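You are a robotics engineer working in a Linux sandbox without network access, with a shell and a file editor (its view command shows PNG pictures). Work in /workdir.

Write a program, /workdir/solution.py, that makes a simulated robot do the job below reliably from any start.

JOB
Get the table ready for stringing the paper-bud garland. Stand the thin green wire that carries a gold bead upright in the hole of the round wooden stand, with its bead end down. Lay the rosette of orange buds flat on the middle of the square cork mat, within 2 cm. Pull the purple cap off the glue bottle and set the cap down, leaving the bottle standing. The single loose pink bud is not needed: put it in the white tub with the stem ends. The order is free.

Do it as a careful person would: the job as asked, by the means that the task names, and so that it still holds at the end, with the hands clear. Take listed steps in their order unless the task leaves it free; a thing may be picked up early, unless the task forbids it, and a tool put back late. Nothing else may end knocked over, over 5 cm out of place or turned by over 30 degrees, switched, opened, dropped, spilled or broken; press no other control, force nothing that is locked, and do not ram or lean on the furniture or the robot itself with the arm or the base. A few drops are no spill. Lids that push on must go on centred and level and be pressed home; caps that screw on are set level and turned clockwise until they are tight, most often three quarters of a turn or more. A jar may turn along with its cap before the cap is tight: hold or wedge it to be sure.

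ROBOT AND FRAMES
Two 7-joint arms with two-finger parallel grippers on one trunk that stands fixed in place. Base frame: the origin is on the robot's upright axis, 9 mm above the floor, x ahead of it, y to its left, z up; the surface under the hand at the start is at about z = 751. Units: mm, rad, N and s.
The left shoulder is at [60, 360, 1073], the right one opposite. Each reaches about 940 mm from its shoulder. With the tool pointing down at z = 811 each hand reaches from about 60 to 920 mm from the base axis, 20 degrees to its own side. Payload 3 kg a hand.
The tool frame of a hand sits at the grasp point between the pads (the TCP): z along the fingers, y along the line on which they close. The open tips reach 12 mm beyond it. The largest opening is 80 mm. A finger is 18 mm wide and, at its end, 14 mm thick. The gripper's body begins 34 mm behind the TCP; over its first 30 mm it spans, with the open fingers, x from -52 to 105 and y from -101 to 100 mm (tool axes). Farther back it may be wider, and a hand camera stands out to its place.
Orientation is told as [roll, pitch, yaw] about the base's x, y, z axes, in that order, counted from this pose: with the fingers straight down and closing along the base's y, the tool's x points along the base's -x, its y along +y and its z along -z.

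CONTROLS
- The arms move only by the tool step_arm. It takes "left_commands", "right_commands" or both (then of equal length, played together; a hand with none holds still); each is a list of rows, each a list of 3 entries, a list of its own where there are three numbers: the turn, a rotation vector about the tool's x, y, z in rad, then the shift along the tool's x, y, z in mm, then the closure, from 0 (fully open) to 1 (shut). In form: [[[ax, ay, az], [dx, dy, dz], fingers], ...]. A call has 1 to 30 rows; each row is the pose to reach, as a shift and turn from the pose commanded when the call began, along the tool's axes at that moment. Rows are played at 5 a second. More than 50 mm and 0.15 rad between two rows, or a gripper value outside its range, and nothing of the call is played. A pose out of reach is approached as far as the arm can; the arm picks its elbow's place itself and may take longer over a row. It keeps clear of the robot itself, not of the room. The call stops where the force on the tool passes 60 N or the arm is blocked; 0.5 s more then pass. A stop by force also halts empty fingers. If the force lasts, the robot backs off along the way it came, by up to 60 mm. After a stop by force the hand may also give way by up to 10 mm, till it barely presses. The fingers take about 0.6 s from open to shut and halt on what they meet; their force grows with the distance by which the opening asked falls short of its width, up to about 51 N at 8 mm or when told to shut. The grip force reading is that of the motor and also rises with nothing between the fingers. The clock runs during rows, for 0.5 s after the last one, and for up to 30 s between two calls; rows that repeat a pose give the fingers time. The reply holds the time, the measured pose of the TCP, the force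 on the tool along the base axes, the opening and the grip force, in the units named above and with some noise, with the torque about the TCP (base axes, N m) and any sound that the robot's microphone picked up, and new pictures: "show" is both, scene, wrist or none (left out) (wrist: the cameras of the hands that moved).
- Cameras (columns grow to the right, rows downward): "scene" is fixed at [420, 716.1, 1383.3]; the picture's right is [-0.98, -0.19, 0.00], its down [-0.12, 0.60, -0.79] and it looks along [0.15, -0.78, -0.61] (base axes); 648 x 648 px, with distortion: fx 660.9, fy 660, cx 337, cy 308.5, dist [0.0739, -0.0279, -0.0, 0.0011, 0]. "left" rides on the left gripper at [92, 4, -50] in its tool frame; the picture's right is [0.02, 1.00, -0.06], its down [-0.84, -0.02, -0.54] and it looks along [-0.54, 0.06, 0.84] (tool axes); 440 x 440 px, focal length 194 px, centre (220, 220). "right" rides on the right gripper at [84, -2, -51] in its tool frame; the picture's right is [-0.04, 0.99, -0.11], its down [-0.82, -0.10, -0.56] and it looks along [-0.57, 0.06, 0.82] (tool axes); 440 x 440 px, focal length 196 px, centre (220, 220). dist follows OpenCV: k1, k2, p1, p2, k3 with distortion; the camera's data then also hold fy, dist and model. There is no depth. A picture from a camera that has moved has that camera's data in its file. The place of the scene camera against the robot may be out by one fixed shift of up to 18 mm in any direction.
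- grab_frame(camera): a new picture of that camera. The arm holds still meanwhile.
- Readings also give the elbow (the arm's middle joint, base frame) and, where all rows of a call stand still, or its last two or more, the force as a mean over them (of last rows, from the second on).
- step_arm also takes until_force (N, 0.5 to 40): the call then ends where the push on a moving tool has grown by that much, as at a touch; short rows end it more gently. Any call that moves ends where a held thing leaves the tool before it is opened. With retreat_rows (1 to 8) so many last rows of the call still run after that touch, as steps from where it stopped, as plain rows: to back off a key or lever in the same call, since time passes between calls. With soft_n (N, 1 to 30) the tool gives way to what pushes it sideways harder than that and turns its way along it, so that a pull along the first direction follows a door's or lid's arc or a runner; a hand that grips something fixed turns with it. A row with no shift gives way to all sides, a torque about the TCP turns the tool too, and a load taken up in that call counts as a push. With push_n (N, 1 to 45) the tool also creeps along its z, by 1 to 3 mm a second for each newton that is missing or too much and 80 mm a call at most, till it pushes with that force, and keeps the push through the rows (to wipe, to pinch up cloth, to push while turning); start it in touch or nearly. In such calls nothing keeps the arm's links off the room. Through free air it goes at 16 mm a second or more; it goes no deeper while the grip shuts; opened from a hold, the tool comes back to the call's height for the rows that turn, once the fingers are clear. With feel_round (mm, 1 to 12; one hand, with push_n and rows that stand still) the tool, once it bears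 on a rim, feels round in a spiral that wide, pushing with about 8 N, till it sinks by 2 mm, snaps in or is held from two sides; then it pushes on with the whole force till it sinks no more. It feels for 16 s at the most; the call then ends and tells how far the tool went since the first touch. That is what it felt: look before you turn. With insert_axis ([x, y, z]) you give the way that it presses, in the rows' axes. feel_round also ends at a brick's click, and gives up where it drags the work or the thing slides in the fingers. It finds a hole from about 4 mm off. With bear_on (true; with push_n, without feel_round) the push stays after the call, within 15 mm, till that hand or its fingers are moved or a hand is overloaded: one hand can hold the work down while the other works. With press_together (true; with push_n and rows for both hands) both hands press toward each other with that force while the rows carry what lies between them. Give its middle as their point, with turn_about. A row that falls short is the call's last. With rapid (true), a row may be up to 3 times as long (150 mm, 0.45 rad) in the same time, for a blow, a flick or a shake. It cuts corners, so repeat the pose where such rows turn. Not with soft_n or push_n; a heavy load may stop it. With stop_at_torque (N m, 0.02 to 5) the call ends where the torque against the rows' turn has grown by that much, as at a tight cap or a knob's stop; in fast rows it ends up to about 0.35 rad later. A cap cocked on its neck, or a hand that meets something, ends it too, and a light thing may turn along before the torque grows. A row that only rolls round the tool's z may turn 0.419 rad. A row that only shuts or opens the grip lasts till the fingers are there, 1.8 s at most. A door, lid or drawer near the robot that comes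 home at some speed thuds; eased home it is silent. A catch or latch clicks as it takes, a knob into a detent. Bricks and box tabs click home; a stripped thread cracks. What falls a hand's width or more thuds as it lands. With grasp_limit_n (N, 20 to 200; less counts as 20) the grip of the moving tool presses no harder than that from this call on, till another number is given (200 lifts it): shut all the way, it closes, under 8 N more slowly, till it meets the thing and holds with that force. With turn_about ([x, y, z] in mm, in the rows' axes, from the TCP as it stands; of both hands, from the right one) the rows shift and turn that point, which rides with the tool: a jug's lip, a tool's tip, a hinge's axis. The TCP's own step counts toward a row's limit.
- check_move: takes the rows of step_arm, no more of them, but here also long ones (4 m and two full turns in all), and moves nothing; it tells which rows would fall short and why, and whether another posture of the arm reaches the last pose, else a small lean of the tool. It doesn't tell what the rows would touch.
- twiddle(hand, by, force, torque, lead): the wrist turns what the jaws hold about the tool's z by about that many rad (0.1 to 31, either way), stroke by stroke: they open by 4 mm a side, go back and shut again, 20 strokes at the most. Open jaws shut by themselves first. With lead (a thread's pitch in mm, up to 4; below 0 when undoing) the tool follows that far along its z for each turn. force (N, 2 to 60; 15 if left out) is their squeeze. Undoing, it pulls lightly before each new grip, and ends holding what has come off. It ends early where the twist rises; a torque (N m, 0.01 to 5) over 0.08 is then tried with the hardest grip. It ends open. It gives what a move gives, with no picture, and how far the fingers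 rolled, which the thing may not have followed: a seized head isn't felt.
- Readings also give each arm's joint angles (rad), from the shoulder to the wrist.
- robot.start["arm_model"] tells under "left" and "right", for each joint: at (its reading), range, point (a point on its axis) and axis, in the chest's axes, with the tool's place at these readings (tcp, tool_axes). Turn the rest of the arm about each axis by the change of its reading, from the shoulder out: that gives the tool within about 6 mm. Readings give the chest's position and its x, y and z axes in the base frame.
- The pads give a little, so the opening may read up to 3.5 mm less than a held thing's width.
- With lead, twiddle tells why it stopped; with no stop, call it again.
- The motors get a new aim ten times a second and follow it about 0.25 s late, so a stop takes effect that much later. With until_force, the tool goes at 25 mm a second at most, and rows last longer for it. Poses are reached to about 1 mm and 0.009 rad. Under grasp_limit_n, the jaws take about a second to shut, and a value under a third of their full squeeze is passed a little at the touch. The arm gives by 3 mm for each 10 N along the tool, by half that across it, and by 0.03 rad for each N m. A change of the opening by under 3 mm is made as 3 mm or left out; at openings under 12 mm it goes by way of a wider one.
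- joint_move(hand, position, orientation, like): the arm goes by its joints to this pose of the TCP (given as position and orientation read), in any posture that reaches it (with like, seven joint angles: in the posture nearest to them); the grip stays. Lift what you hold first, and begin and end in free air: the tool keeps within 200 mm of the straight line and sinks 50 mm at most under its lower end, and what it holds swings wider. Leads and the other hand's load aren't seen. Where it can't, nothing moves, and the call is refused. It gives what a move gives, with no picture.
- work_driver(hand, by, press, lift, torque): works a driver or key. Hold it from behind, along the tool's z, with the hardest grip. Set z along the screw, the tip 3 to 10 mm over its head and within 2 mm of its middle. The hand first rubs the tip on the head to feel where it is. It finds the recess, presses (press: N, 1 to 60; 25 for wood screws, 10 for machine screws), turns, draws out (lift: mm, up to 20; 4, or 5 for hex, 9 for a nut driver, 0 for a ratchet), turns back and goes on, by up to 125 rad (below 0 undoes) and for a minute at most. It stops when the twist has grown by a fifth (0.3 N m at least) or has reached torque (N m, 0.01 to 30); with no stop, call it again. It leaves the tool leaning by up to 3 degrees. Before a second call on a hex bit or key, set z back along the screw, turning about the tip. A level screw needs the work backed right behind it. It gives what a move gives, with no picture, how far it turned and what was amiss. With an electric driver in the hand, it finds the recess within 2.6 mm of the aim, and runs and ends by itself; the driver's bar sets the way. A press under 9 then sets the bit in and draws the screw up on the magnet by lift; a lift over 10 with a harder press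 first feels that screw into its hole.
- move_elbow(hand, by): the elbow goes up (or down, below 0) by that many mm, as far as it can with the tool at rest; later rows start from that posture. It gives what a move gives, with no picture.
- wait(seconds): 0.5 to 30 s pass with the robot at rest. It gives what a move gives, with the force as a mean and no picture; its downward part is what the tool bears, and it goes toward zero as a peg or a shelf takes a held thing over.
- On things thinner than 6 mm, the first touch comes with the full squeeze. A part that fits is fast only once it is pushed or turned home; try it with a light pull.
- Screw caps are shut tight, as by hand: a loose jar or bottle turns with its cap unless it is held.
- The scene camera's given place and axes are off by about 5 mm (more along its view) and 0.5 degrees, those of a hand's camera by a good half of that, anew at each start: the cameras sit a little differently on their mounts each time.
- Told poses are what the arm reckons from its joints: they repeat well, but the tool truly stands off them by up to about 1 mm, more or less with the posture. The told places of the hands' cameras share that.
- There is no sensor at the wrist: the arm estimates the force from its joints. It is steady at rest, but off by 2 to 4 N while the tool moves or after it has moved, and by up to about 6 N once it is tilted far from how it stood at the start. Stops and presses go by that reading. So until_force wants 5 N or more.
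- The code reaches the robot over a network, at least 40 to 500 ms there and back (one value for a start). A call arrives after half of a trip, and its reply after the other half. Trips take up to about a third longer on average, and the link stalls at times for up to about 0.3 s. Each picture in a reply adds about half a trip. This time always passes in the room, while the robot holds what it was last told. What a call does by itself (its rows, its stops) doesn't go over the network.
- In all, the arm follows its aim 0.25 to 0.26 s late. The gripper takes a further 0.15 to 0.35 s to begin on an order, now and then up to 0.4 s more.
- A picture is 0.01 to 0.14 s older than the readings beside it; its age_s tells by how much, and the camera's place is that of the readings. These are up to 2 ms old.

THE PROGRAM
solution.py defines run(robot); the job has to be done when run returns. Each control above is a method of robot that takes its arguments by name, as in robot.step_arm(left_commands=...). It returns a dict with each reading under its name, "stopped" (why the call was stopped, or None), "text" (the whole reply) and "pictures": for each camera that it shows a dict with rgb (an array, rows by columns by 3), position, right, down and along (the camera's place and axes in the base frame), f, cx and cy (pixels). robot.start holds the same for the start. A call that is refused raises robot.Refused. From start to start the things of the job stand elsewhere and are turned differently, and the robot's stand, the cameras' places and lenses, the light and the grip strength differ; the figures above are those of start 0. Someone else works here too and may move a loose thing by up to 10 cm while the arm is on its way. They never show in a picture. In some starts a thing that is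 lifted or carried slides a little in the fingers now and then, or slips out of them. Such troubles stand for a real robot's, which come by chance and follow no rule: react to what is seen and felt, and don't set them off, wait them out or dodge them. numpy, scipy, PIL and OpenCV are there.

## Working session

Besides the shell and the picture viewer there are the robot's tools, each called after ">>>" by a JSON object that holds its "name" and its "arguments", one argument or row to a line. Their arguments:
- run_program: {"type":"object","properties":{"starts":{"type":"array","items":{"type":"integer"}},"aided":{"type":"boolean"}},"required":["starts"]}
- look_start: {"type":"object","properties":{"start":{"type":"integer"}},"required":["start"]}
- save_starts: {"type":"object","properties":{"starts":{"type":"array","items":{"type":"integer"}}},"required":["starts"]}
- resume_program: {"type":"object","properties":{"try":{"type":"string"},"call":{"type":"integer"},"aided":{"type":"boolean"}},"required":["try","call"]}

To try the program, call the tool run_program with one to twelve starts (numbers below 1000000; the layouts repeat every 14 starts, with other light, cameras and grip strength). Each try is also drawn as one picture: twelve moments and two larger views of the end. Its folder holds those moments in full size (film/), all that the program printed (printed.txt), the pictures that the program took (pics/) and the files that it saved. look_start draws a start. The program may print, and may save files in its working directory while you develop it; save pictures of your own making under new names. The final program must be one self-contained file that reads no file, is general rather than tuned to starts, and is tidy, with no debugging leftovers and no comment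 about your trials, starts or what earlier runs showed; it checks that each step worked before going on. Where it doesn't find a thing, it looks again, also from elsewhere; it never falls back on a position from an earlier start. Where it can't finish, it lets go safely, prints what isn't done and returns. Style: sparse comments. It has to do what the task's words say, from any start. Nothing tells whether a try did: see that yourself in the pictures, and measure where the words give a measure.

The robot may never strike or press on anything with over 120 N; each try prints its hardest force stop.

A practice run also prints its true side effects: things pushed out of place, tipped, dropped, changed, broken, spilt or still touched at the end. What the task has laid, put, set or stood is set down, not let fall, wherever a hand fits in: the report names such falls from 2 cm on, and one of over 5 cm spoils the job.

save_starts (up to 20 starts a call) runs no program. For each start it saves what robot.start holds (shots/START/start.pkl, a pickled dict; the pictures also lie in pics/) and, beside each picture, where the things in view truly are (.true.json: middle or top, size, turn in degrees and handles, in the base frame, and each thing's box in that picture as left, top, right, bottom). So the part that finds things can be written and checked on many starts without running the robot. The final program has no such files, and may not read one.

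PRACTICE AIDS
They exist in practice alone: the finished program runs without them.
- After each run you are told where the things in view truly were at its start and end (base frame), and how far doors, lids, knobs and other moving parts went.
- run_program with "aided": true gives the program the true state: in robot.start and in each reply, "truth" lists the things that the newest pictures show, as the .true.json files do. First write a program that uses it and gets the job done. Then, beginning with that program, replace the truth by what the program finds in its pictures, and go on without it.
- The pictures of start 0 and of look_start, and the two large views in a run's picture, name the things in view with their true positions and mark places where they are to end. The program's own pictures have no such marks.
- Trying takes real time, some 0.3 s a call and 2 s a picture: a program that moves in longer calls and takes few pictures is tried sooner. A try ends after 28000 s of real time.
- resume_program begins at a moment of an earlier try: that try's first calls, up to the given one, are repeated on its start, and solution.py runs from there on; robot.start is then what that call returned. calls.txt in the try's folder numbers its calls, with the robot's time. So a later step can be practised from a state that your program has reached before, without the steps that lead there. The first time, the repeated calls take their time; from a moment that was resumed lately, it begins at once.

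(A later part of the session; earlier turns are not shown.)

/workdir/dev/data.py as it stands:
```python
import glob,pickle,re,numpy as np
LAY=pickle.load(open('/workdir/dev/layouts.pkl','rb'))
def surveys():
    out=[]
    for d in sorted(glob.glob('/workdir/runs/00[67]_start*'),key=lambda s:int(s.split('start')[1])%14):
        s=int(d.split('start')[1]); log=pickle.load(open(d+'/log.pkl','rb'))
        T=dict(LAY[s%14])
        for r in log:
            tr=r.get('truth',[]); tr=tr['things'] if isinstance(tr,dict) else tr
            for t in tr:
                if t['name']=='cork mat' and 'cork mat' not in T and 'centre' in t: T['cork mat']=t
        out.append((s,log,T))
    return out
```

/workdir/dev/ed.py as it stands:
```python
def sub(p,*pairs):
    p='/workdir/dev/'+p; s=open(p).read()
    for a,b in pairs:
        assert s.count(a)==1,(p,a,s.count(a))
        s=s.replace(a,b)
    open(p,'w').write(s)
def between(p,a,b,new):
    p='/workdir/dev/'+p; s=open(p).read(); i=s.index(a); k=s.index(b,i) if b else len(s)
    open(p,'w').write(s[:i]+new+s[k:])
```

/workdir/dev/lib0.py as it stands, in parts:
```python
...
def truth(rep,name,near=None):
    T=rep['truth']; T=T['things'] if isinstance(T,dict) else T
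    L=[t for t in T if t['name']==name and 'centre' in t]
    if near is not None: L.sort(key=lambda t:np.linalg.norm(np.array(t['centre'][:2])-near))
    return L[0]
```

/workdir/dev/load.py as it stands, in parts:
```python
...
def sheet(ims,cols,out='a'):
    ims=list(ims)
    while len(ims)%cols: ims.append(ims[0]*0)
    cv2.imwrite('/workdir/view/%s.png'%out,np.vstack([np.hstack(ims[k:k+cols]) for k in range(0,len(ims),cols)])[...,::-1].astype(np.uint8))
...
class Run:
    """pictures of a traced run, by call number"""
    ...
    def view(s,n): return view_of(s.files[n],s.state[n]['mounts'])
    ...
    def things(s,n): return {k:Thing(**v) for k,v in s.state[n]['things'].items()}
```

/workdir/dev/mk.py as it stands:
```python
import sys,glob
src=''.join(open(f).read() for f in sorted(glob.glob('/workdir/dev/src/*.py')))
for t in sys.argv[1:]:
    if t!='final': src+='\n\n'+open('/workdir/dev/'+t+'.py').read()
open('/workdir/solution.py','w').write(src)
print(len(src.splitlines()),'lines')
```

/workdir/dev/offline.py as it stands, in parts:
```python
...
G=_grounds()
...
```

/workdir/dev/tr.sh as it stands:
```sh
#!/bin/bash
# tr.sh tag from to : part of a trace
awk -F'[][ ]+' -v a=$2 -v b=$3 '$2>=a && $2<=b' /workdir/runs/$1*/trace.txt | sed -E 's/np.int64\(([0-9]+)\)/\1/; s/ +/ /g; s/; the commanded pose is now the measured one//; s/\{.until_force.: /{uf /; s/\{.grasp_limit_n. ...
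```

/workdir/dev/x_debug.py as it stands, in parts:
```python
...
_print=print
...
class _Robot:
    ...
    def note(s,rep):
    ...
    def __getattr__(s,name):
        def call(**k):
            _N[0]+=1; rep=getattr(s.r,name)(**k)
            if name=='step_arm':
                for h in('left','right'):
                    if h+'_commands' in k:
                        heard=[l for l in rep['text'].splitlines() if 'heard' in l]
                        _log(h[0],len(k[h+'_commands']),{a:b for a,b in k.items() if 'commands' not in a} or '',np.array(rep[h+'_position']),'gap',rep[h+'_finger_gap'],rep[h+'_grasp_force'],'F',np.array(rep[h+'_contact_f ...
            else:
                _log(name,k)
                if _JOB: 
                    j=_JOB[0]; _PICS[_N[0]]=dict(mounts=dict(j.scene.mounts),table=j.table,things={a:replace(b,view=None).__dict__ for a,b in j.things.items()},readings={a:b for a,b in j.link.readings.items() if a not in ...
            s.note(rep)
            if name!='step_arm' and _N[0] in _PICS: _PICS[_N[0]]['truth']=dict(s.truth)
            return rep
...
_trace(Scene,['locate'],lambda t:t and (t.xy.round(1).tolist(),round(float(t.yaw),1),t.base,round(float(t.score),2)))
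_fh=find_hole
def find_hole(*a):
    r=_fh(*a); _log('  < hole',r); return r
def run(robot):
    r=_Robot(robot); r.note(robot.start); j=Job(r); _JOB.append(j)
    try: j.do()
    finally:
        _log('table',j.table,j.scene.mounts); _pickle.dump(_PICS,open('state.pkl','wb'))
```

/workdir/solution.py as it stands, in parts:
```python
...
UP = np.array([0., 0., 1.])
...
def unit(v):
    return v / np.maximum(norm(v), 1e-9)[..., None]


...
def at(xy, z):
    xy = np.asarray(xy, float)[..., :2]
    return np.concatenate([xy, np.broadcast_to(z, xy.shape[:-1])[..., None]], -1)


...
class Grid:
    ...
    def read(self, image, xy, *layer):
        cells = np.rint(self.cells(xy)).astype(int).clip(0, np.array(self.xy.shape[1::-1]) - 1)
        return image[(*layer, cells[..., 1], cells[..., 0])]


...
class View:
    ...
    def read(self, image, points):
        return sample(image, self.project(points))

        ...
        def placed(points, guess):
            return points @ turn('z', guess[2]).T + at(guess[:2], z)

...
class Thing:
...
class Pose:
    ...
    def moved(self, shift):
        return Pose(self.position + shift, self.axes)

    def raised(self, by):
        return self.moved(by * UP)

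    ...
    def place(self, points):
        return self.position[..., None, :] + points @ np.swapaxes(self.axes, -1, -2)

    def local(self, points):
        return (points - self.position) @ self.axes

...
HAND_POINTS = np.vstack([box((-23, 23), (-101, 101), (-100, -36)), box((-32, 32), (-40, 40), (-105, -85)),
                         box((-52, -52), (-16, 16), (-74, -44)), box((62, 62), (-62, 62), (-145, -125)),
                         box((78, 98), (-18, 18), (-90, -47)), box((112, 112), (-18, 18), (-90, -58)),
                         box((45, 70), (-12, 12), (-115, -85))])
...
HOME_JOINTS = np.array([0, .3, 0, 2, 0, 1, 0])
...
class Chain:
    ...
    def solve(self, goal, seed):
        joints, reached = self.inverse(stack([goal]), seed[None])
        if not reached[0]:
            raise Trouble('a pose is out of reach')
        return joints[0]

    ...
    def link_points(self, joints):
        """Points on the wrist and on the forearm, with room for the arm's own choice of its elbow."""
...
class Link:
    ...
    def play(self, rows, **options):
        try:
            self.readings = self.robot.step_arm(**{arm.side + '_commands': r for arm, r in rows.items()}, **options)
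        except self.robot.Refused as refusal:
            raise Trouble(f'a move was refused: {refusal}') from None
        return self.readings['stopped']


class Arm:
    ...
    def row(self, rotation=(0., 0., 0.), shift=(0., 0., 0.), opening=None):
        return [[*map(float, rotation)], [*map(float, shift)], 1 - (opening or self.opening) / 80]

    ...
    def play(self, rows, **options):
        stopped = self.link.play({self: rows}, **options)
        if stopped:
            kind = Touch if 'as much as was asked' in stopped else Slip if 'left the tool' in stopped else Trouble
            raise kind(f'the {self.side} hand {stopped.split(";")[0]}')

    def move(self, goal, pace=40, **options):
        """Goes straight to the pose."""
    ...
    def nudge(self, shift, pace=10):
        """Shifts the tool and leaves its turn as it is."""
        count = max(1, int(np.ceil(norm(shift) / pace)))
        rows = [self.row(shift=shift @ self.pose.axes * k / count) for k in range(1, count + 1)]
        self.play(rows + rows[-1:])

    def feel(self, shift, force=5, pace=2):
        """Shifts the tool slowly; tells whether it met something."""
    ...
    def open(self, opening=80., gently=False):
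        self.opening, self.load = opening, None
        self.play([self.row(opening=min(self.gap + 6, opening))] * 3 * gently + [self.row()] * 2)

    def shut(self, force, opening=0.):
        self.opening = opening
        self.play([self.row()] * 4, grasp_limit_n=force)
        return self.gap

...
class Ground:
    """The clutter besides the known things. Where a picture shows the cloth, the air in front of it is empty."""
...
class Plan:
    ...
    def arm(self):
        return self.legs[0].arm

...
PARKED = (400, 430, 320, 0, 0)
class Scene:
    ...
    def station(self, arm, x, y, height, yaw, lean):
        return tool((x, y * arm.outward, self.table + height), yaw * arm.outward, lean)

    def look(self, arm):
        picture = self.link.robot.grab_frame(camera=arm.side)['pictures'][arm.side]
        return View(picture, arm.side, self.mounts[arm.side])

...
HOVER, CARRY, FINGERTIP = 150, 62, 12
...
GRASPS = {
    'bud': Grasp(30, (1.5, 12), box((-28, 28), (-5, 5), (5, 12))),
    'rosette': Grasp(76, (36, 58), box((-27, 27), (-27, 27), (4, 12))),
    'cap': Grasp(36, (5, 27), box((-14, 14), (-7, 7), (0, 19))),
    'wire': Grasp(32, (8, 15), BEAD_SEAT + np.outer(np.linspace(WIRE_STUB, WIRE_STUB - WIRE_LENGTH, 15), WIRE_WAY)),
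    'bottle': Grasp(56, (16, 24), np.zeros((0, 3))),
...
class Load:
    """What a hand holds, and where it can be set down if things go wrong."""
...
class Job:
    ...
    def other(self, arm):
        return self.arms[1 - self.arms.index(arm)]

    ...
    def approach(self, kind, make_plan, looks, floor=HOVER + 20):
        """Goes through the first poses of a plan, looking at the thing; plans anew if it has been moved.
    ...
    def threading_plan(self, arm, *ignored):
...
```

```bash
cd /workdir; f() { dev/tr.sh $1 $2 $3 150| grep -v "locate [mtr]\|locate bud\|truth \(cap\|tub\|mat\|bud\)"; }; echo S3; f 030_start3 106 131;  echo S0; f 030_start0 222 242
```

```text
S3
107 l 11 [ 399.2 429.3 1082.6] gap 80.0 0.1 F [ 0.9 -0.4 -1. ] 
107 r 11 [ 400.6 -429.8 1083.6] gap 80.0 0.0 F [-0.4 -0.1 0. ] 
107 < locate stand ([825.2, -25.9], 0.0, 0, 1.0) (0.3s)
107 < locate bottle ([672.6, -166.0], 0.0, 0, 0.92) (0.1s)
107 < locate wire ([496.9, 82.7], 346.5, 0, 1.0) (0.0s)
107 < locate cap ([558.3, -300.3], 53.5, 0, 1.0) (0.0s)
107 >> stand_wire
107 < grasp_plan left wire ('left', 16.9, 0, [0.6, 0.1, -0.0, 2.3, 0.0, 0.7, 0.3]) (0.1s)
107 < threading_plan left wire ('left', 12.5, 10, [0.3, 1.0, -0.0, 1.3, 1.7, 0.8, 1.0]) (0.1s)
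107 < grasp_plan right wire ('right', 17.0, 0, [0.8, 0.4, 0.0, 1.9, -0.0, 0.8, 1.0]) (0.1s)
107 < threading_plan right wire ('right', 17.6, 10, [0.6, 0.9, -0.0, 1.4, -1.7, 0.8, -0.9]) (0.1s)
107 < grasp_plan left wire ('left', 16.9, 0, [0.6, 0.1, -0.0, 2.3, 0.0, 0.7, 0.3]) (0.1s)
108 l 12 [497.3 82.2 915.5] gap 31.9 0.0 F [1.1 1.1 0.9] 
109 l 2 [496.5 83.2 915.5] gap 31.9 0.1 F [ 0.9 0.3 -0.7] 
110 < locate wire ([497.2, 82.7], 346.5, 0, 1.0) (0.0s)
111 l 4 [497. 83.6 826.5] gap 31.9 0.1 F [-0.1 1.2 0.7] 
112 < locate wire ([493.5, 83.4], 346.0, 0, 1.0) (0.0s)
113 l 5 [493.3 83. 789.3] gap 31.9 0.0 F [ 1.6 0.2 -0.4] 
114 l 8 {uf 5} [492.7 82.4 779.4] gap 31.9 0.1 F [ 1. -1.2 -1.1] TOUCH
114 < touch_down left -0.5 (3.1s)
115 l 4 {gl 20} [492.7 82.4 779.4] gap 11.2 18.3 F [ 1.4 -1.4 -1.9] 
115 truth wire [456.0, 91.0, 769.0] -104.0 93 
116 l 5 [492.5 83.2 826.7] gap 11.2 18.2 F [ 1.6 -0.6 -4.1] 
116 truth wire [456.0, 92.0, 816.0] -104.0 93 inhand [38.5 -0.3 -6.2]
116 < holds left 1.0 (0.0s)
116 < threading_plan left ('left', 12.0, 12, [0.4, 0.9, 0.0, 1.4, 2.1, 0.5, 0.8]) (0.2s)
117 l 13 [650.9 83. 809.2] gap 11.2 18.5 F [-0.1 -0.9 -3.2] 
117 truth wire [630.0, 50.0, 819.0] -27.0 64 inhand [39.8 -0.3 -6.3]
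118 l 13 [803.1 32.6 869. ] gap 11.3 18.5 F [ 2.9 0.4 -3.3] 
118 truth wire [809.0, 24.0, 905.0] 12.0 1 inhand [37.2 0.8 -4.2]
119 l 2 [802.7 32.2 868.5] gap 11.3 19.4 F [ 3.4 0.8 -3.3] 
119 truth wire [809.0, 24.0, 904.0] 12.0 1 inhand [36.8 0.2 -4. ]
120 < locate stand ([824.4, -24.9], 0.0, 0, 0.76) (0.1s)
121 l 5 [817.3 2.9 827.1] gap 11.3 18.7 F [ 4.3 -0.6 -2.1] 
121 truth wire [823.0, -5.0, 863.0] 11.0 1 inhand [36.9 0.8 -4.4]
122 < hole [825.5 -26.3]
123 l 5 [820.1 -20. 824.4] gap 11.3 19.4 F [ 3.9 -0.1 0.1] 
123 truth wire [834.0, -41.0, 858.0] 12.0 21 inhand [40.6 2.3 10.4]
123 truth stand [822.0, -33.0, 779.0] 12.0 0 
123 < holds left 1.0 (0.0s)
124 l 11 {uf 5} [819.7 -19. 805. ] gap 11.3 18.9 F [ 3.8 0.3 -0.5] TOUCH
124 truth wire [852.0, -59.0, 808.0] 32.0 78 inhand [22.5 0.2 46.3]
124 truth stand [810.0, -19.0, 779.0] 15.0 0 
124 < holds left 1.0 (0.0s)
125 l 2 [819.6 -18.9 806. ] gap 11.3 19.0 F [ 4.4 -0.1 -3. ] 
125 truth wire [852.0, -59.0, 809.0] 32.0 78 inhand [22.6 0.2 46.4]
126 l 5 [819.7 -18.9 806.1] gap 32.2 0.0 F [ 4.5 -0.1 -2.9] 
126 truth wire [853.0, -61.0, 788.0] 46.0 106 
127 l 6 [794.1 12.9 823.2] gap 32.2 0.1 F [ 3.6 -1.3 -4. ] 
129 l 4 [767.4 45.3 841.1] gap 32.2 0.1 F [ 4.6 -1.7 -4.2] 
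130 l 3 [766.9 45. 914.1] gap 32.2 0.0 F [ 3.4 -1.2 -3.5] 
130 >> survey
131 l 14 [670.6 81.5 940.7] gap 79.7 0.1 F [ 2.8 -2.5 -2.3] 
S0
222 r 2 [881.4 -78.1 809.2] gap 11.3 20.2 F [-0.5 -2.7 3.6] 
222 truth wire [894.0, -65.0, 850.0] 132.0 11 inhand [44.6 1.6 1.1]
222 < holds right 1.0 (0.0s)
223 r 11 {uf 5} [881.9 -78.3 806.9] gap 11.3 20.7 F [-0.3 -3.4 5.2] TOUCH
223 truth wire [895.0, -64.0, 847.0] 132.0 13 inhand [44.5 1.2 2.5]
224 r 2 [881.9 -78. 812.9] gap 11.3 20.5 F [-0.6 -2.4 3.8] 
224 truth wire [895.0, -63.0, 853.0] 132.0 13 inhand [44.7 0.8 3. ]
225 r 2 [879.7 -76.8 809.5] gap 11.3 20.4 F [-0.8 -2.7 4.3] 
225 truth wire [893.0, -62.0, 850.0] 132.0 13 inhand [45. 1. 2.9]
225 < holds right 1.0 (0.0s)
226 r 11 {uf 5} [880.3 -76.9 806.4] gap 11.3 20.1 F [-0.4 -2.5 4.5] TOUCH
226 truth wire [894.0, -61.0, 847.0] 132.0 16 inhand [45.5 0.7 3.8]
227 r 2 [879.6 -77.5 813. ] gap 11.3 20.6 F [-1. -2.7 3.4] 
227 truth wire [894.0, -62.0, 853.0] 132.0 16 inhand [45. 1.5 4.2]
228 r 2 [877.7 -76.8 809.4] gap 11.3 20.0 F [ 1. -3.2 4. ] 
228 truth wire [892.0, -61.0, 850.0] 132.0 15 inhand [45.6 1.1 4.4]
228 < holds right 1.0 (0.0s)
229 r 11 {uf 5} [878. -76.5 805.9] gap 11.3 20.4 F [ 0.5 -3.1 4.3] TOUCH
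229 truth wire [893.0, -59.0, 846.0] 132.0 18 inhand [45.8 0.6 6.2]
229 truth stand [892.0, -73.0, 765.0] 114.0 0 
230 r 2 [878. -76.2 812.9] gap 11.3 20.7 F [-0.5 -4.6 3.3] 
230 truth wire [893.0, -59.0, 853.0] 132.0 18 inhand [45.7 0.8 5.9]
231 r 2 [875.4 -78.7 809.8] gap 11.3 20.2 F [-0.5 -2.8 3.7] 
231 truth wire [890.0, -62.0, 850.0] 132.0 18 inhand [45.6 0.8 5.2]
231 < holds right 1.0 (0.0s)
232 r 11 {uf 5} [875.4 -78.6 805.2] gap 11.3 20.5 F [ 0.7 -3.3 4.9] TOUCH
232 truth wire [891.0, -60.0, 845.0] 132.0 21 inhand [46. 0.4 7.3]
232 truth stand [891.0, -73.0, 765.0] 114.0 0 
233 r 2 [875.7 -78.9 813.2] gap 11.3 20.4 F [ 0.6 -3.2 3.6] 
233 truth wire [891.0, -60.0, 853.0] 132.0 21 inhand [46.1 0. 7.3]
234 r 2 [874.6 -80.8 809.6] gap 11.3 20.5 F [-1.9 -2.9 3.9] 
234 truth wire [891.0, -62.0, 849.0] 132.0 21 inhand [45.9 0.9 8. ]
234 < holds right 1.0 (0.0s)
235 r 11 {uf 5} [874.8 -80.5 804.9] gap 11.3 20.2 F [-0.4 -2.9 3.6] TOUCH
235 truth wire [893.0, -58.0, 843.0] 133.0 27 inhand [46.3 -0. 12.2]
235 truth stand [890.0, -74.0, 765.0] 114.0 0 
236 r 2 [874. -81. 812.1] gap 11.3 20.4 F [-0.9 -3.4 3.5] 
236 truth wire [892.0, -59.0, 850.0] 133.0 27 inhand [45.9 0.1 11.8]
237 r 2 [876.3 -83.1 810.1] gap 11.3 20.4 F [-0.5 -2.8 4.3] 
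237 truth wire [894.0, -61.0, 848.0] 133.0 27 inhand [45.8 -0.2 11.7]
237 < holds right 1.0 (0.0s)
238 r 11 {uf 5} [876. -82.4 792. ] gap 11.3 20.8 F [-0.1 -3.1 6.4] TOUCH
238 truth wire [906.0, -46.0, 812.0] 137.0 62 inhand [36.5 0.4 36. ]
238 truth stand [882.0, -83.0, 765.0] 115.0 0 
238 < holds right 1.0 (0.0s)
239 r 2 [876. -82.4 792.8] gap 11.3 20.9 F [ 0.8 -3.5 5.3] 
239 truth wire [906.0, -46.0, 813.0] 137.0 62 inhand [36.6 0.4 35.9]
240 r 5 [876. -82.5 792.9] gap 32.3 0.1 F [ 1. -2.9 5.2] 
240 truth wire [920.0, -28.0, 773.0] 143.0 108 
241 r 6 [ 849.3 -115.3 810.1] gap 32.3 0.1 F [ 0.2 -2.7 3.6] 
242 PRINT Could not stand the wire in its hole: the wire does not stand.
242 >> recover
```

```bash
cd /workdir && f() { dev/tr.sh $1 $2 $3 120| grep -v "locate [mtr]\|locate bud\|truth \(cap\|tub\|mat\|bud\)\|holds\|_plan"; }; echo S0; f 030_start0 199 221; echo S5; n=$(grep -m1 "< hole" runs/030_start5/trace.txt | sed -E 's/\[ *([0-9]+).*/\1/'); f 030_start5 $((n-9)) $((n+9)); grep -H "< hole" -B3 -A6 runs/0{28,30}_start{1,18,6,8,7,2,9,13}/trace.txt 2>/dev/null| grep "hole\|truth wire\|until" | sed -E 's/runs.0//; s/.trace.txt//; s/ +/ /g; s/ gap.*\]//' | cut -c1-110
```

```text
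S0
199 r 11 {uf 5} [879.2 -81.6 810. ] gap 11.3 20.4 F [-0.4 -3.4 5.1] TOUCH
199 truth wire [887.0, -74.0, 849.0] 133.0 2 inhand [40.2 1.1 -4.9]
200 r 2 [879.4 -81.4 814. ] gap 11.3 20.3 F [-0.4 -3.2 2.5] 
200 truth wire [887.0, -73.0, 853.0] 133.0 2 inhand [40.4 0.5 -4.4]
201 r 2 [880.2 -80.5 809.9] gap 11.3 20.7 F [-0.4 -4.6 6.2] 
201 truth wire [888.0, -72.0, 849.0] 133.0 2 inhand [40.5 0.6 -4.3]
202 r 11 {uf 5} [880.4 -80.5 809.2] gap 11.3 20.3 F [-0.8 -3.2 3.6] TOUCH
202 truth wire [889.0, -72.0, 849.0] 133.0 3 inhand [41.4 1.3 -3.9]
203 r 2 [880.5 -80.5 813.5] gap 11.3 20.0 F [-0.3 -3.7 3.1] 
203 truth wire [889.0, -72.0, 854.0] 133.0 3 inhand [42. 1.2 -4.3]
204 r 2 [880.4 -79.2 809.9] gap 11.3 19.9 F [ 0. -4.2 3.9] 
204 truth wire [888.0, -71.0, 850.0] 133.0 3 inhand [41.3 0.7 -4.8]
205 r 11 {uf 5} [880.3 -78.8 808.4] gap 11.3 20.1 F [-0.8 -3.7 5.2] TOUCH
205 truth wire [888.0, -70.0, 849.0] 133.0 4 inhand [42. 0.4 -4.5]
205 truth stand [892.0, -72.0, 765.0] 113.0 0 
206 r 2 [880.4 -78.7 812.9] gap 11.3 19.3 F [-1. -3.8 3. ] 
206 truth wire [888.0, -70.0, 853.0] 133.0 4 inhand [41.5 0.4 -4.5]
207 r 2 [877.3 -79.1 809.6] gap 11.3 20.8 F [-1.7 -2.8 4. ] 
207 truth wire [885.0, -70.0, 850.0] 133.0 4 inhand [41.9 0.5 -4.5]
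208 r 11 {uf 5} [877.7 -79.2 808.4] gap 11.3 19.8 F [-0.7 -3.7 4.3] TOUCH
208 truth wire [887.0, -70.0, 849.0] 133.0 5 inhand [42.5 1.7 -3.6]
209 r 2 [877.7 -79.2 812.7] gap 11.3 20.5 F [ 0.3 -2.9 3.9] 
209 truth wire [887.0, -69.0, 853.0] 133.0 5 inhand [42.5 1.1 -2.8]
210 r 2 [876.7 -81. 809.9] gap 11.3 20.6 F [ 0.4 -2.3 5.2] 
210 truth wire [885.0, -72.0, 850.0] 132.0 5 inhand [41.7 0.6 -3.8]
211 r 11 {uf 5} [876.5 -80.2 808. ] gap 11.3 19.7 F [-0.2 -3.2 4.8] TOUCH
211 truth wire [886.0, -70.0, 849.0] 132.0 6 inhand [43.2 0.8 -2.7]
211 truth stand [891.0, -72.0, 765.0] 113.0 0 
212 r 2 [876.8 -80.9 813. ] gap 11.3 20.2 F [-0.3 -3. 3.4] 
212 truth wire [886.0, -70.0, 854.0] 132.0 6 inhand [43.3 0.2 -2.4]
213 r 2 [877.1 -82.2 809.4] gap 11.3 20.6 F [ 0.1 -2.7 4.4] 
213 truth wire [887.0, -71.0, 850.0] 132.0 6 inhand [43.2 0.6 -1.6]
214 r 11 {uf 5} [878.1 -82.3 807.6] gap 11.3 20.3 F [-0.7 -2.7 5. ] TOUCH
214 truth wire [888.0, -71.0, 848.0] 132.0 8 inhand [43.1 0.6 -1.5]
214 truth stand [892.0, -73.0, 765.0] 114.0 0 
215 r 2 [878.1 -81.8 813.2] gap 11.3 20.3 F [ 0. -3.1 3.7] 
215 truth wire [888.0, -71.0, 854.0] 132.0 8 inhand [43.3 0.9 -2. ]
216 r 2 [879. -82.7 809.4] gap 11.3 20.0 F [-1. -3.8 4. ] 
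216 truth wire [889.0, -71.0, 850.0] 132.0 8 inhand [43.4 0.4 -1.2]
217 r 11 {uf 5} [879.3 -82.8 807.5] gap 11.3 20.3 F [-0.1 -3.6 4.1] TOUCH
217 truth wire [891.0, -71.0, 848.0] 132.0 10 inhand [43.7 1.6 -0. ]
218 r 2 [879.2 -82.6 813. ] gap 11.3 20.2 F [-1.5 -3.3 2.8] 
218 truth wire [891.0, -70.0, 854.0] 132.0 10 inhand [44.5 1.3 0.3]
219 r 2 [883.1 -81.2 809.9] gap 11.3 20.4 F [-1. -3.2 3.9] 
219 truth wire [894.0, -69.0, 851.0] 132.0 10 inhand [44.2 0.8 -0.4]
220 r 11 {uf 5} [883.3 -80.6 807.1] gap 11.3 19.9 F [-0.2 -3.6 5.3] TOUCH
220 truth wire [895.0, -68.0, 848.0] 132.0 11 inhand [44.4 1.1 0.4]
220 truth stand [892.0, -73.0, 765.0] 113.0 0 
221 r 2 [883.5 -81.2 813.2] gap 11.3 19.8 F [-0.4 -2.5 3.6] 
221 truth wire [895.0, -68.0, 854.0] 132.0 11 inhand [44.4 0.6 0.8]
S5
115 l 5 [443.1 135.6 791.7] gap 32.4 0.1 F [ 1.8 -1.4 0.1] 
116 l 7 {uf 5} [443.1 135.9 783. ] gap 32.4 0.1 F [0.4 0.4 1.2] TOUCH
116 < touch_down left -0.1 (3.5s)
117 l 4 {gl 20} [443.2 135.7 783. ] gap 11.3 19.6 F [0.8 0. 0.5] 
117 truth wire [402.0, 131.0, 772.0] -84.0 93 
118 l 5 [443.5 135.7 830.5] gap 11.3 20.2 F [ 0.6 -0.4 -0.5] 
118 truth wire [403.0, 131.0, 820.0] -84.0 93 inhand [41.4 -0.9 -7.8]
119 l 13 [621.7 141.4 860.1] gap 11.3 19.9 F [ 0.8 -0.4 0.1] 
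119 truth wire [594.0, 110.0, 863.0] -42.0 74 inhand [41.3 -0.3 -7.4]
120 l 13 [641.3 -50. 872.6] gap 11.3 19.9 F [-0.3 -0.8 0.5] 
120 truth wire [635.0, -57.0, 914.0] -46.0 1 inhand [41.9 -0.5 -7.1]
121 l 2 [641.3 -49.9 872. ] gap 11.3 20.5 F [ 0. -1.2 -0.8] 
121 truth wire [635.0, -56.0, 914.0] -45.0 1 inhand [42.1 -0. -8.1]
122 truth wire [635.0, -57.0, 914.0] -45.0 1 
122 < locate stand ([586.3, -76.2], 0.0, 0, 0.64) (0.0s)
123 l 5 [613.4 -65.8 831. ] gap 11.3 20.2 F [ 1.2 -0.1 -0.5] 
123 truth wire [608.0, -72.0, 872.0] -46.0 1 inhand [41. -0.6 -8. ]
124 < hole [585. -76.8]
125 l 5 [591.7 -70.1 826.7] gap 11.3 19.7 F [ 2. -0.6 -0.8] 
125 truth wire [586.0, -77.0, 868.0] -46.0 1 inhand [41.6 -0.9 -7.5]
126 l 11 {uf 5} [591.7 -70.9 824.4] gap 11.3 19.9 F [ 1.9 -0.3 -0.3] TOUCH
126 truth wire [586.0, -78.0, 866.0] -46.0 1 inhand [41.9 -1. -7.5]
126 truth stand [585.0, -79.0, 782.0] -19.0 0 
127 l 2 [591.5 -71. 829.4] gap 11.3 20.1 F [ 1.8 -0.7 -1.9] 
127 truth wire [586.0, -78.0, 871.0] -46.0 1 inhand [41.8 -1.1 -7.7]
128 l 2 [592.8 -70.2 826.5] gap 11.3 20.2 F [ 1. -0.2 -0.1] 
128 truth wire [587.0, -77.0, 868.0] -45.0 0 inhand [41.8 -1. -7.4]
129 l 11 {uf 5} [593.3 -70.4 824.2] gap 11.3 19.9 F [ 1.2 -0.5 1. ] TOUCH
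129 truth wire [587.0, -77.0, 866.0] -45.0 0 inhand [42.1 -0.5 -7.4]
129 truth stand [586.0, -79.0, 782.0] -19.0 0 
130 l 2 [593.2 -70.5 829.7] gap 11.3 20.3 F [-0.2 -0.5 -1.2] 
130 truth wire [587.0, -77.0, 871.0] -45.0 0 inhand [41.6 -0.5 -7.3]
131 l 2 [592.2 -68.7 827. ] gap 11.3 19.4 F [ 0.7 -1.3 -0.7] 
131 truth wire [586.0, -75.0, 869.0] -45.0 0 inhand [42.2 -0.4 -7.7]
132 l 11 {uf 5} [592.4 -68.8 824.1] gap 11.3 20.3 F [ 0.6 -0.9 0.3] TOUCH
132 truth wire [586.0, -75.0, 866.0] -45.0 0 inhand [42.2 -0.1 -7.6]
133 l 2 [592.4 -68.8 829.3] gap 11.3 20.2 F [ 1.5 -0.8 -0.8] 
133 truth wire [586.0, -75.0, 871.0] -45.0 0 inhand [42. -0.2 -7.5]
28_start2-[167 338] truth wire [866.0, -53.0, 868.0] 139.0 0 inhand [40.3 0.4 -6.3]
28_start2:[168 340] < hole [888.5 -48.5]
28_start2-[169 343] truth wire [889.0, -49.0, 865.0] 139.0 1 inhand [40.9 -0. -7.1]
28_start2-[170 345] r 11 {'until_force': 5} [882.9 -55.2 824.5] TOUCH
28_start2-[170 345] truth wire [889.0, -49.0, 864.0] 139.0 0 inhand [39.9 0.2 -6.9]
28_start9-[150 319] truth wire [617.0, -248.0, 864.0] 0.0 0 inhand [42.1 -0.2 -7.5]
28_start9:[151 320] < hole [ 605.3 -267. ]
28_start9-[152 322] truth wire [606.0, -267.0, 860.0] 0.0 0 inhand [42. -0.3 -7.3]
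28_start9-[153 327] l 11 {'until_force': 5} [ 605.2 -258.8 800.1] TOUCH
28_start9-[153 327] truth wire [605.0, -268.0, 842.0] 0.0 0 inhand [42.2 0.4 -7.5]
28_start13-[149 278] truth wire [506.0, -185.0, 872.0] 63.0 0 inhand [41.8 -0.8 -7.3]
28_start13:[150 278] < hole [ 517.4 -203.8]
28_start13-[151 280] truth wire [518.0, -203.0, 867.0] 63.0 1 inhand [41.3 -0.3 -7.2]
28_start13-[152 282] l 11 {'until_force': 5} [ 509.8 -199.9 824.5] TOUCH
28_start13-[152 282] truth wire [518.0, -203.0, 866.0] 63.0 1 inhand [41.7 -0.7 -7.8]
30_start1-[138 291] truth wire [854.0, 35.0, 868.0] 61.0 4 inhand [43.6 -0.8 -4.3]
30_start1:[139 292] < hole [857.6 15.2]
30_start1-[140 295] truth wire [861.0, 13.0, 865.0] 61.0 4 inhand [43.6 -0.6 -4.1]
30_start1-[141 299] l 11 {'until_force': 5} [850.8 20.5 805.1] TOUCH
30_start1-[141 299] truth wire [860.0, 13.0, 847.0] 61.0 4 inhand [43.3 -0.3 -4.7]
30_start18-[150 295] truth wire [857.0, 6.0, 867.0] 47.0 1 inhand [38.6 0. -6.4]
30_start18:[151 296] < hole [861.2 -16.6]
30_start18-[152 298] truth wire [862.0, -17.0, 864.0] 47.0 1 inhand [39.5 0.2 -6.3]
30_start18-[153 302] l 11 {'until_force': 5} [856. -10. 807.8] TOUCH
30_start18-[153 302] truth wire [862.0, -18.0, 846.0] 47.0 1 inhand [39.1 0.7 -5.6]
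30_start6-[139 332] truth wire [700.0, -150.0, 856.0] -6.0 0 inhand [39. 0.4 -6.2]
30_start6:[140 333] < hole [ 686.7 -167.9]
30_start6-[141 336] truth wire [686.0, -169.0, 851.0] -6.0 0 inhand [39. -0.4 -5.8]
30_start6-[142 341] l 11 {'until_force': 5} [ 687.8 -159.8 796. ] TOUCH
30_start6-[142 341] truth wire [687.0, -169.0, 834.0] -6.0 0 inhand [38.7 -0.2 -5.8]
30_start8-[127 294] truth wire [888.0, 80.0, 870.0] 46.0 1 inhand [41.8 -0.2 -7.5]
30_start8-[128 295] truth wire [888.0, 81.0, 870.0] 46.0 1 
30_start8:[128 295] < hole [892.7 57.8]
30_start8-[129 298] truth wire [893.0, 59.0, 866.0] 46.0 1 inhand [42.2 -1. -7.9]
30_start8-[130 302] l 11 {'until_force': 5} [886.5 65.2 806.6] TOUCH
30_start8-[130 302] truth wire [894.0, 60.0, 848.0] 46.0 1 inhand [41.7 -1.3 -7.4]
30_start7-[190 371] truth wire [793.0, -28.0, 869.0] 28.0 3 inhand [41.7 -0.4 -4.3]
30_start7:[191 372] < hole [793.8 -47.6]
30_start7-[192 374] truth wire [796.0, -50.0, 865.0] 28.0 3 inhand [41.5 0.1 -3.7]
30_start7-[193 375] l 11 {'until_force': 5} [788.7 -40. 823.9] TOUCH
30_start7-[193 375] truth wire [796.0, -50.0, 864.0] 28.0 3 inhand [41.8 0.2 -3.7]
```

```bash
cd /workdir && cat > /tmp/a.py <<'E'
import sys; sys.path.insert(0,'/workdir/dev')
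from load import *
L=[('030_start5',124),('030_start1',139),('030_start7',191),('030_start3',122),('030_start3',112),('030_start3',128)]
sheet([Run(t).view(n).rgb for t,n in L],3)
E
python /tmp/a.py; f() { dev/tr.sh $1 $2 $3 120| grep -v "locate [mtr]\|locate bud\|truth \(cap\|tub\|mat\|bud\)\|holds\|_plan"; }; f 030_start1 129 137; f 030_start7 181 189;  f 030_start0 187 198
```

```text
129 < locate wire ([467.0, 95.9], 347.5, 0, 1.0) (0.0s)
130 l 5 [466.9 96.2 788.8] gap 32.0 0.0 F [-0.7 0.9 2.8] 
131 l 8 {uf 5} [466.8 96.8 779.1] gap 32.0 0.1 F [0.1 2.4 3.4] TOUCH
131 < touch_down left -0.2 (3.9s)
132 l 4 {gl 20} [466.8 96.8 779.1] gap 11.2 21.8 F [0.3 1.9 3.1] 
132 truth wire [426.0, 106.0, 768.0] -102.0 93 
133 l 5 [466.6 96.4 826.6] gap 11.2 21.2 F [0.5 0.5 0.3] 
133 truth wire [426.0, 105.0, 816.0] -102.0 93 inhand [42.1 -0.6 -8.1]
134 l 14 [659.8 98.1 847.3] gap 11.2 22.4 F [-1.3 0.6 1.3] 
134 truth wire [639.0, 61.0, 854.0] -18.0 71 inhand [42.6 -0.4 -6.2]
135 l 14 [824. 67.5 867.6] gap 11.2 21.8 F [0.3 0.7 1. ] 
135 truth wire [834.0, 59.0, 910.0] 60.0 4 inhand [44.2 -0. -4.1]
136 l 2 [824.5 67.7 868.8] gap 11.2 22.4 F [-0.3 0.2 0.5] 
136 truth wire [834.0, 60.0, 911.0] 61.0 4 inhand [43.7 0.1 -4.9]
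137 < locate stand ([856.8, 16.4], 0.0, 0, 0.69) (0.1s)
129 l 17 [ 400.2 429.6 1086.4] gap 80.0 0.1 F [ 0.1 -0.1 1.4] 
130 l 8 [ 520. 190. 1037.] gap 80.0 0.0 F [-1. -0.9 1.4] 
130 r 8 [ 519.4 -189.8 1036.7] gap 80.0 0.1 F [ 0.1 -1.1 -0.2] 
133 l 6 [ 719.9 170.2 1116.4] gap 80.0 0.1 F [-0.7 0.4 0.6] 
133 r 6 [ 720. -170.8 1116. ] gap 80.0 0.0 F [ 0.3 -1.6 -0.2] 
136 l 11 [ 399.7 429.9 1085.8] gap 80.0 0.2 F [ 0.5 -0.6 1.3] 
136 r 11 [ 400.3 -430.2 1087.7] gap 80.0 0.1 F [-0.4 -1.1 -1.2] 
136 < locate stand ([860.5, -16.4], 0.0, 0, 0.99) (0.3s)
136 < locate bottle ([643.2, -230.1], 0.0, 0, 0.93) (0.1s)
136 < locate wire ([527.7, 54.5], 5.5, 0, 1.0) (0.1s)
136 < locate cap ([741.5, -382.1], 107.3, 0, 1.0) (0.0s)
136 >> stand_wire
137 l 13 [529.1 54.2 917.7] gap 32.0 0.0 F [-0.8 0.7 1.6] 
181 l 5 [390.6 -39.1 827.6] gap 32.2 0.0 F [-0.6 1.2 0.7] 
182 l 5 [388.4 -38. 790.4] gap 32.2 0.1 F [0. 0.3 2. ] 
183 l 8 {uf 5} [389. -38.2 781. ] gap 32.2 0.0 F [0. 1.6 1.1] TOUCH
183 < touch_down left -0.1 (2.9s)
184 l 4 {gl 20} [389. -38.2 781. ] gap 11.2 17.5 F [0. 1.7 1. ] 
184 truth wire [348.0, -31.0, 770.0] -99.0 93 
185 l 5 [388.6 -38.1 827.7] gap 11.2 18.5 F [-1.3 0.3 0.6] 
185 truth wire [348.0, -31.0, 817.0] -99.0 93 inhand [41.8 0.8 -8. ]
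186 l 13 [607.5 -20.9 837.8] gap 11.4 18.7 F [-1.2 0.2 3.7] 
186 truth wire [587.0, -56.0, 851.0] -31.0 60 inhand [42.3 0.1 -5.8]
187 l 13 [773.6 10. 870.5] gap 11.2 17.9 F [-0.4 1.4 6.2] 
187 truth wire [780.0, 0.0, 910.0] 27.0 3 inhand [41. 0.6 -4.2]
188 l 2 [775.6 11.7 870. ] gap 11.2 18.4 F [-0.2 0.9 5.4] 
188 truth wire [783.0, 2.0, 910.0] 27.0 3 inhand [41.6 0.1 -4. ]
189 < locate stand ([792.8, -47.0], 0.0, 0, 0.68) (0.1s)
187 r 5 [516.7 79.7 812.9] gap 32.8 0.1 F [ 0.8 -0.9 0.9] 
188 r 5 [516.5 79.8 776.1] gap 32.8 0.1 F [-0.7 -0.9 2. ] 
189 r 8 {uf 5} [516.5 78.9 766.2] gap 32.8 0.3 F [-0.8 -1.4 3.8] TOUCH
189 < touch_down right -0.1 (3.1s)
190 r 4 {gl 20} [516.5 78.8 766.2] gap 11.3 20.3 F [ 0.3 -0.8 2.4] 
190 truth wire [477.0, 66.0, 755.0] -72.0 93 
191 r 5 [516.9 78.8 813.3] gap 11.3 20.2 F [-1. -1.7 0.3] 
191 truth wire [477.0, 66.0, 802.0] -72.0 93 inhand [42.7 -0.4 -7.5]
192 r 16 [683.2 -9.1 886.3] gap 11.3 21.2 F [-1.2 -1.1 0.7] 
192 truth wire [657.0, 21.0, 902.0] -148.0 58 inhand [42.2 0.2 -7.6]
193 r 15 [ 838.8 -105.5 856. ] gap 11.3 20.2 F [ 0.3 -4.4 4.4] 
193 truth wire [845.0, -98.0, 895.0] 133.0 1 inhand [39.8 -0. -5.9]
194 r 2 [ 839.9 -106.4 855.8] gap 11.3 20.3 F [-0.9 -3.5 5.1] 
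194 truth wire [846.0, -98.0, 895.0] 132.0 1 inhand [40.2 -0.5 -5.6]
195 < locate stand ([891.2, -73.1], 0.0, 0, 0.66) (0.1s)
196 r 5 [864.4 -85.4 813.4] gap 11.3 20.6 F [-1.3 -4.5 4.5] 
196 truth wire [871.0, -78.0, 852.0] 133.0 1 inhand [39.5 0.6 -5.3]
197 truth wire [870.0, -78.0, 853.0] 133.0 1 
197 < hole [884.3 -73.9]
198 r 4 [878.8 -81.3 810.4] gap 11.3 20.8 F [-0.5 -3.6 3.4] 
198 truth wire [886.0, -73.0, 849.0] 133.0 1 inhand [39.9 0.2 -4.6]
```

View /workdir/view/a.png

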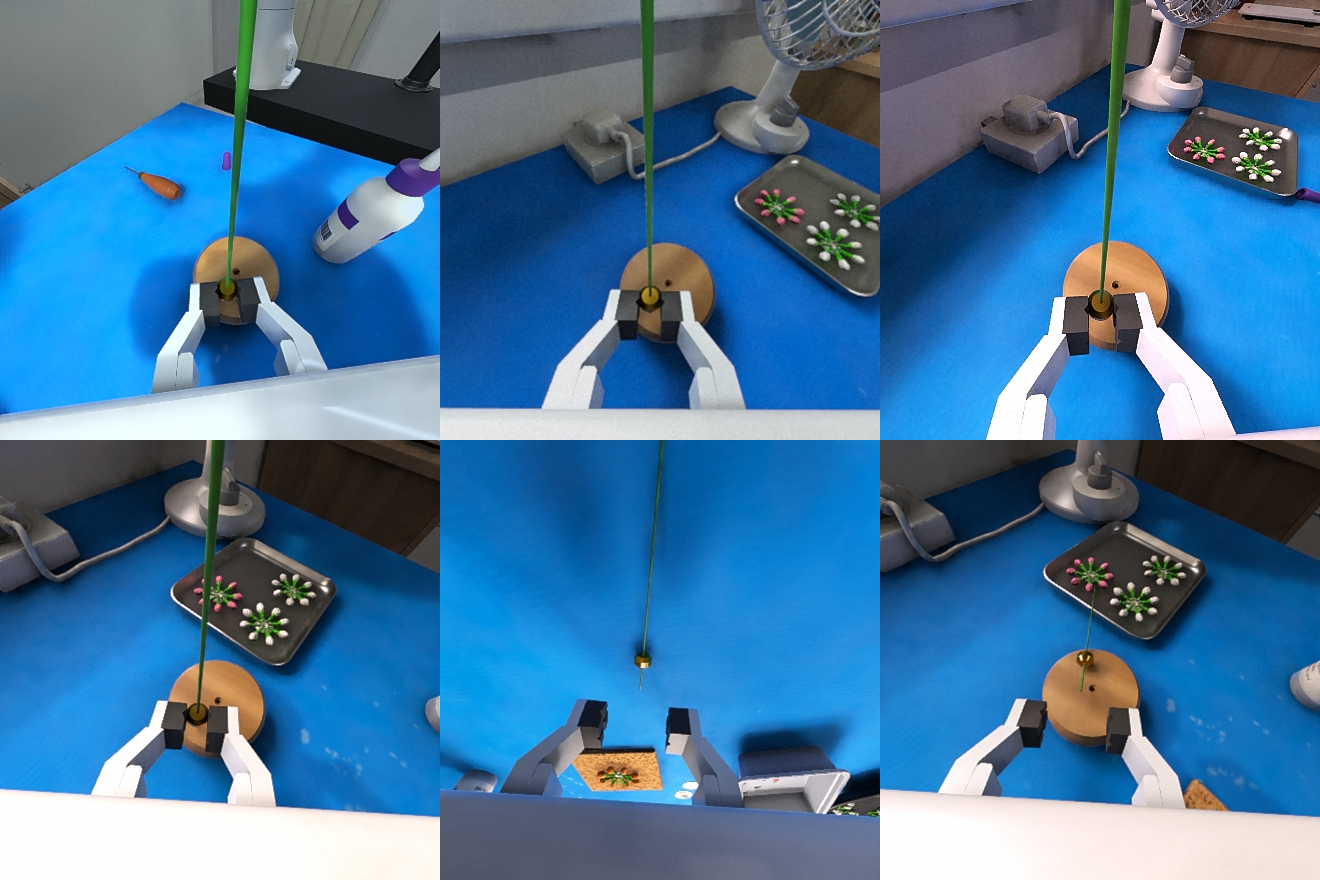

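```bash
cd /workdir
cat > dev/mkres.py <<'E'
"""mkres.py TAG CALL TAIL: solution + debug + embedded state of that run + an experiment"""
import sys,base64,zlib,subprocess; sys.path.insert(0,'/workdir/dev')
from offline import *
tag,call,tail=sys.argv[1],int(sys.argv[2]),sys.argv[3]
R=Run(tag); st=R.state[max(n for n in R.state if n<=call)]
gf=R.dir+'/ground.pkl'
g=pickle.load(open(gf,'rb')) if os.path.exists(gf) else None
g=pickle.loads(zlib.decompress(g[max(n for n in g if n<=call)])) if g else G[int(tag.split('start')[1])%14][1]
model=pickle.load(open('/workdir/shots/%d/start.pkl'%(int(tag.split('start')[1])%14),'rb'))['arm_model']
blob=base64.b64encode(zlib.compress(pickle.dumps((st,g,model)))).decode()
subprocess.run(['python','/workdir/dev/mk.py','x_debug'])
open('/workdir/solution.py','a').write('''
def resumed(robot):
    import base64,zlib
    st,g,model=_pickle.loads(zlib.decompress(base64.b64decode(%r)))
    for k,v in st['readings'].items(): robot.start.setdefault(k,v)
    robot.start.setdefault('arm_model',model)
    r=_Robot(robot); r.truth.update(st['truth']); r.note(robot.start); j=Job(r); _JOB.append(j); sc=j.scene
    sc.table,sc.felt,sc.mounts=st['table'],True,st['mounts']; sc.marks=[None]
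    sc.things.update({k:Thing(**v) for k,v in st['things'].items()}); sc.seen=set(sc.things); sc.placed.update(st.get('placed',()))
    sc.ground=Ground.__new__(Ground); sc.ground.__dict__.update(g)
    for a in j.arms:
        o=j.other(a); P=sc.station(o,*PARKED); a.opening=a.gap
        a.parked_neighbour=cKDTree(np.vstack([P.place(HAND_POINTS),o.chain.link_points(o.chain.solve(P,HOME_JOINTS)[None])[0]]))
    return j,r
'''%blob+open('/workdir/dev/'+tail+'.py').read())
E
python - <<'E'
import sys; sys.path.insert(0,'/workdir/dev')
from ed import *
sub('x_debug.py',("_PICS[_N[0]]=dict(mounts","_PICS[_N[0]]=dict(placed=set(j.placed),mounts"),
("_fh=find_hole","""_GROUNDS={}; _gi=Ground.__init__
def _ground_init(self,*a):
    import zlib
    _gi(self,*a); _GROUNDS[_N[0]]=zlib.compress(_pickle.dumps(self.__dict__),1)
Ground.__init__=_ground_init
_fh=find_hole"""),
("_pickle.dump(_PICS,open('state.pkl','wb'))","_pickle.dump(_PICS,open('state.pkl','wb')); _pickle.dump(_GROUNDS,open('ground.pkl','wb'))"))
E
cat > dev/x_thr.py <<'E'
def run(robot):
    j,r=resumed(robot); arm=min(j.arms,key=lambda a:a.pose.position[2])
    def say(tag): _print(tag,arm.pose.position,'gap',arm.gap,'wire',r.truth['wire'],'inhand',arm.pose.local(np.array(r.truth['wire'][0])),'stand',r.truth['stand'][0])
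    try:
        arm.shut(200); arm.load=Load('wire',GRASPS['wire'].points,arm.pose,arm.joints); j.things.pop('wire'); say('shut')
        arm.move(arm.pose.raised(48),12); say('up')
        _,route=j.approach('stand',lambda:j.threading_plan(arm),1,CARRY); say('there')
        arm.move(route[1].raised(3),15); hole=find_hole(j.scene.look(arm),j.table,j.things['stand']); _print('hole',hole)
        for k in range(4):
            arm.feel(-14*UP); say('peck'); arm.nudge(5*UP)
        pose=route[2].moved(at(hole-j.things['stand'].xy,0.)); ahead=unit(at(pose.axes[:,2],0.)); side=pose.axes[:,1]
        for off in (2.5*side,2.5*ahead,-2.5*ahead):
            arm.move(pose.moved(off).raised(6),6); say('over')
            st=arm.link.play({arm:[arm.row()]*5},push_n=6,feel_round=4,insert_axis=[*map(float,-UP@arm.pose.axes)]); say('felt'); _print(st,[l for l in j.link.readings['text'].splitlines() if not l.startswith(('left_','right_','chest'))])
            arm.move(arm.pose.raised(pose.position[2]+8-arm.pose.position[2]),5); j.scene.look(arm)
            if r.truth['wire'][2]>12: break
    finally: _pickle.dump(_PICS,open('state.pkl','wb'))
E
python dev/mkres.py 030_start1 131 x_thr
```

```text
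1640 lines
```

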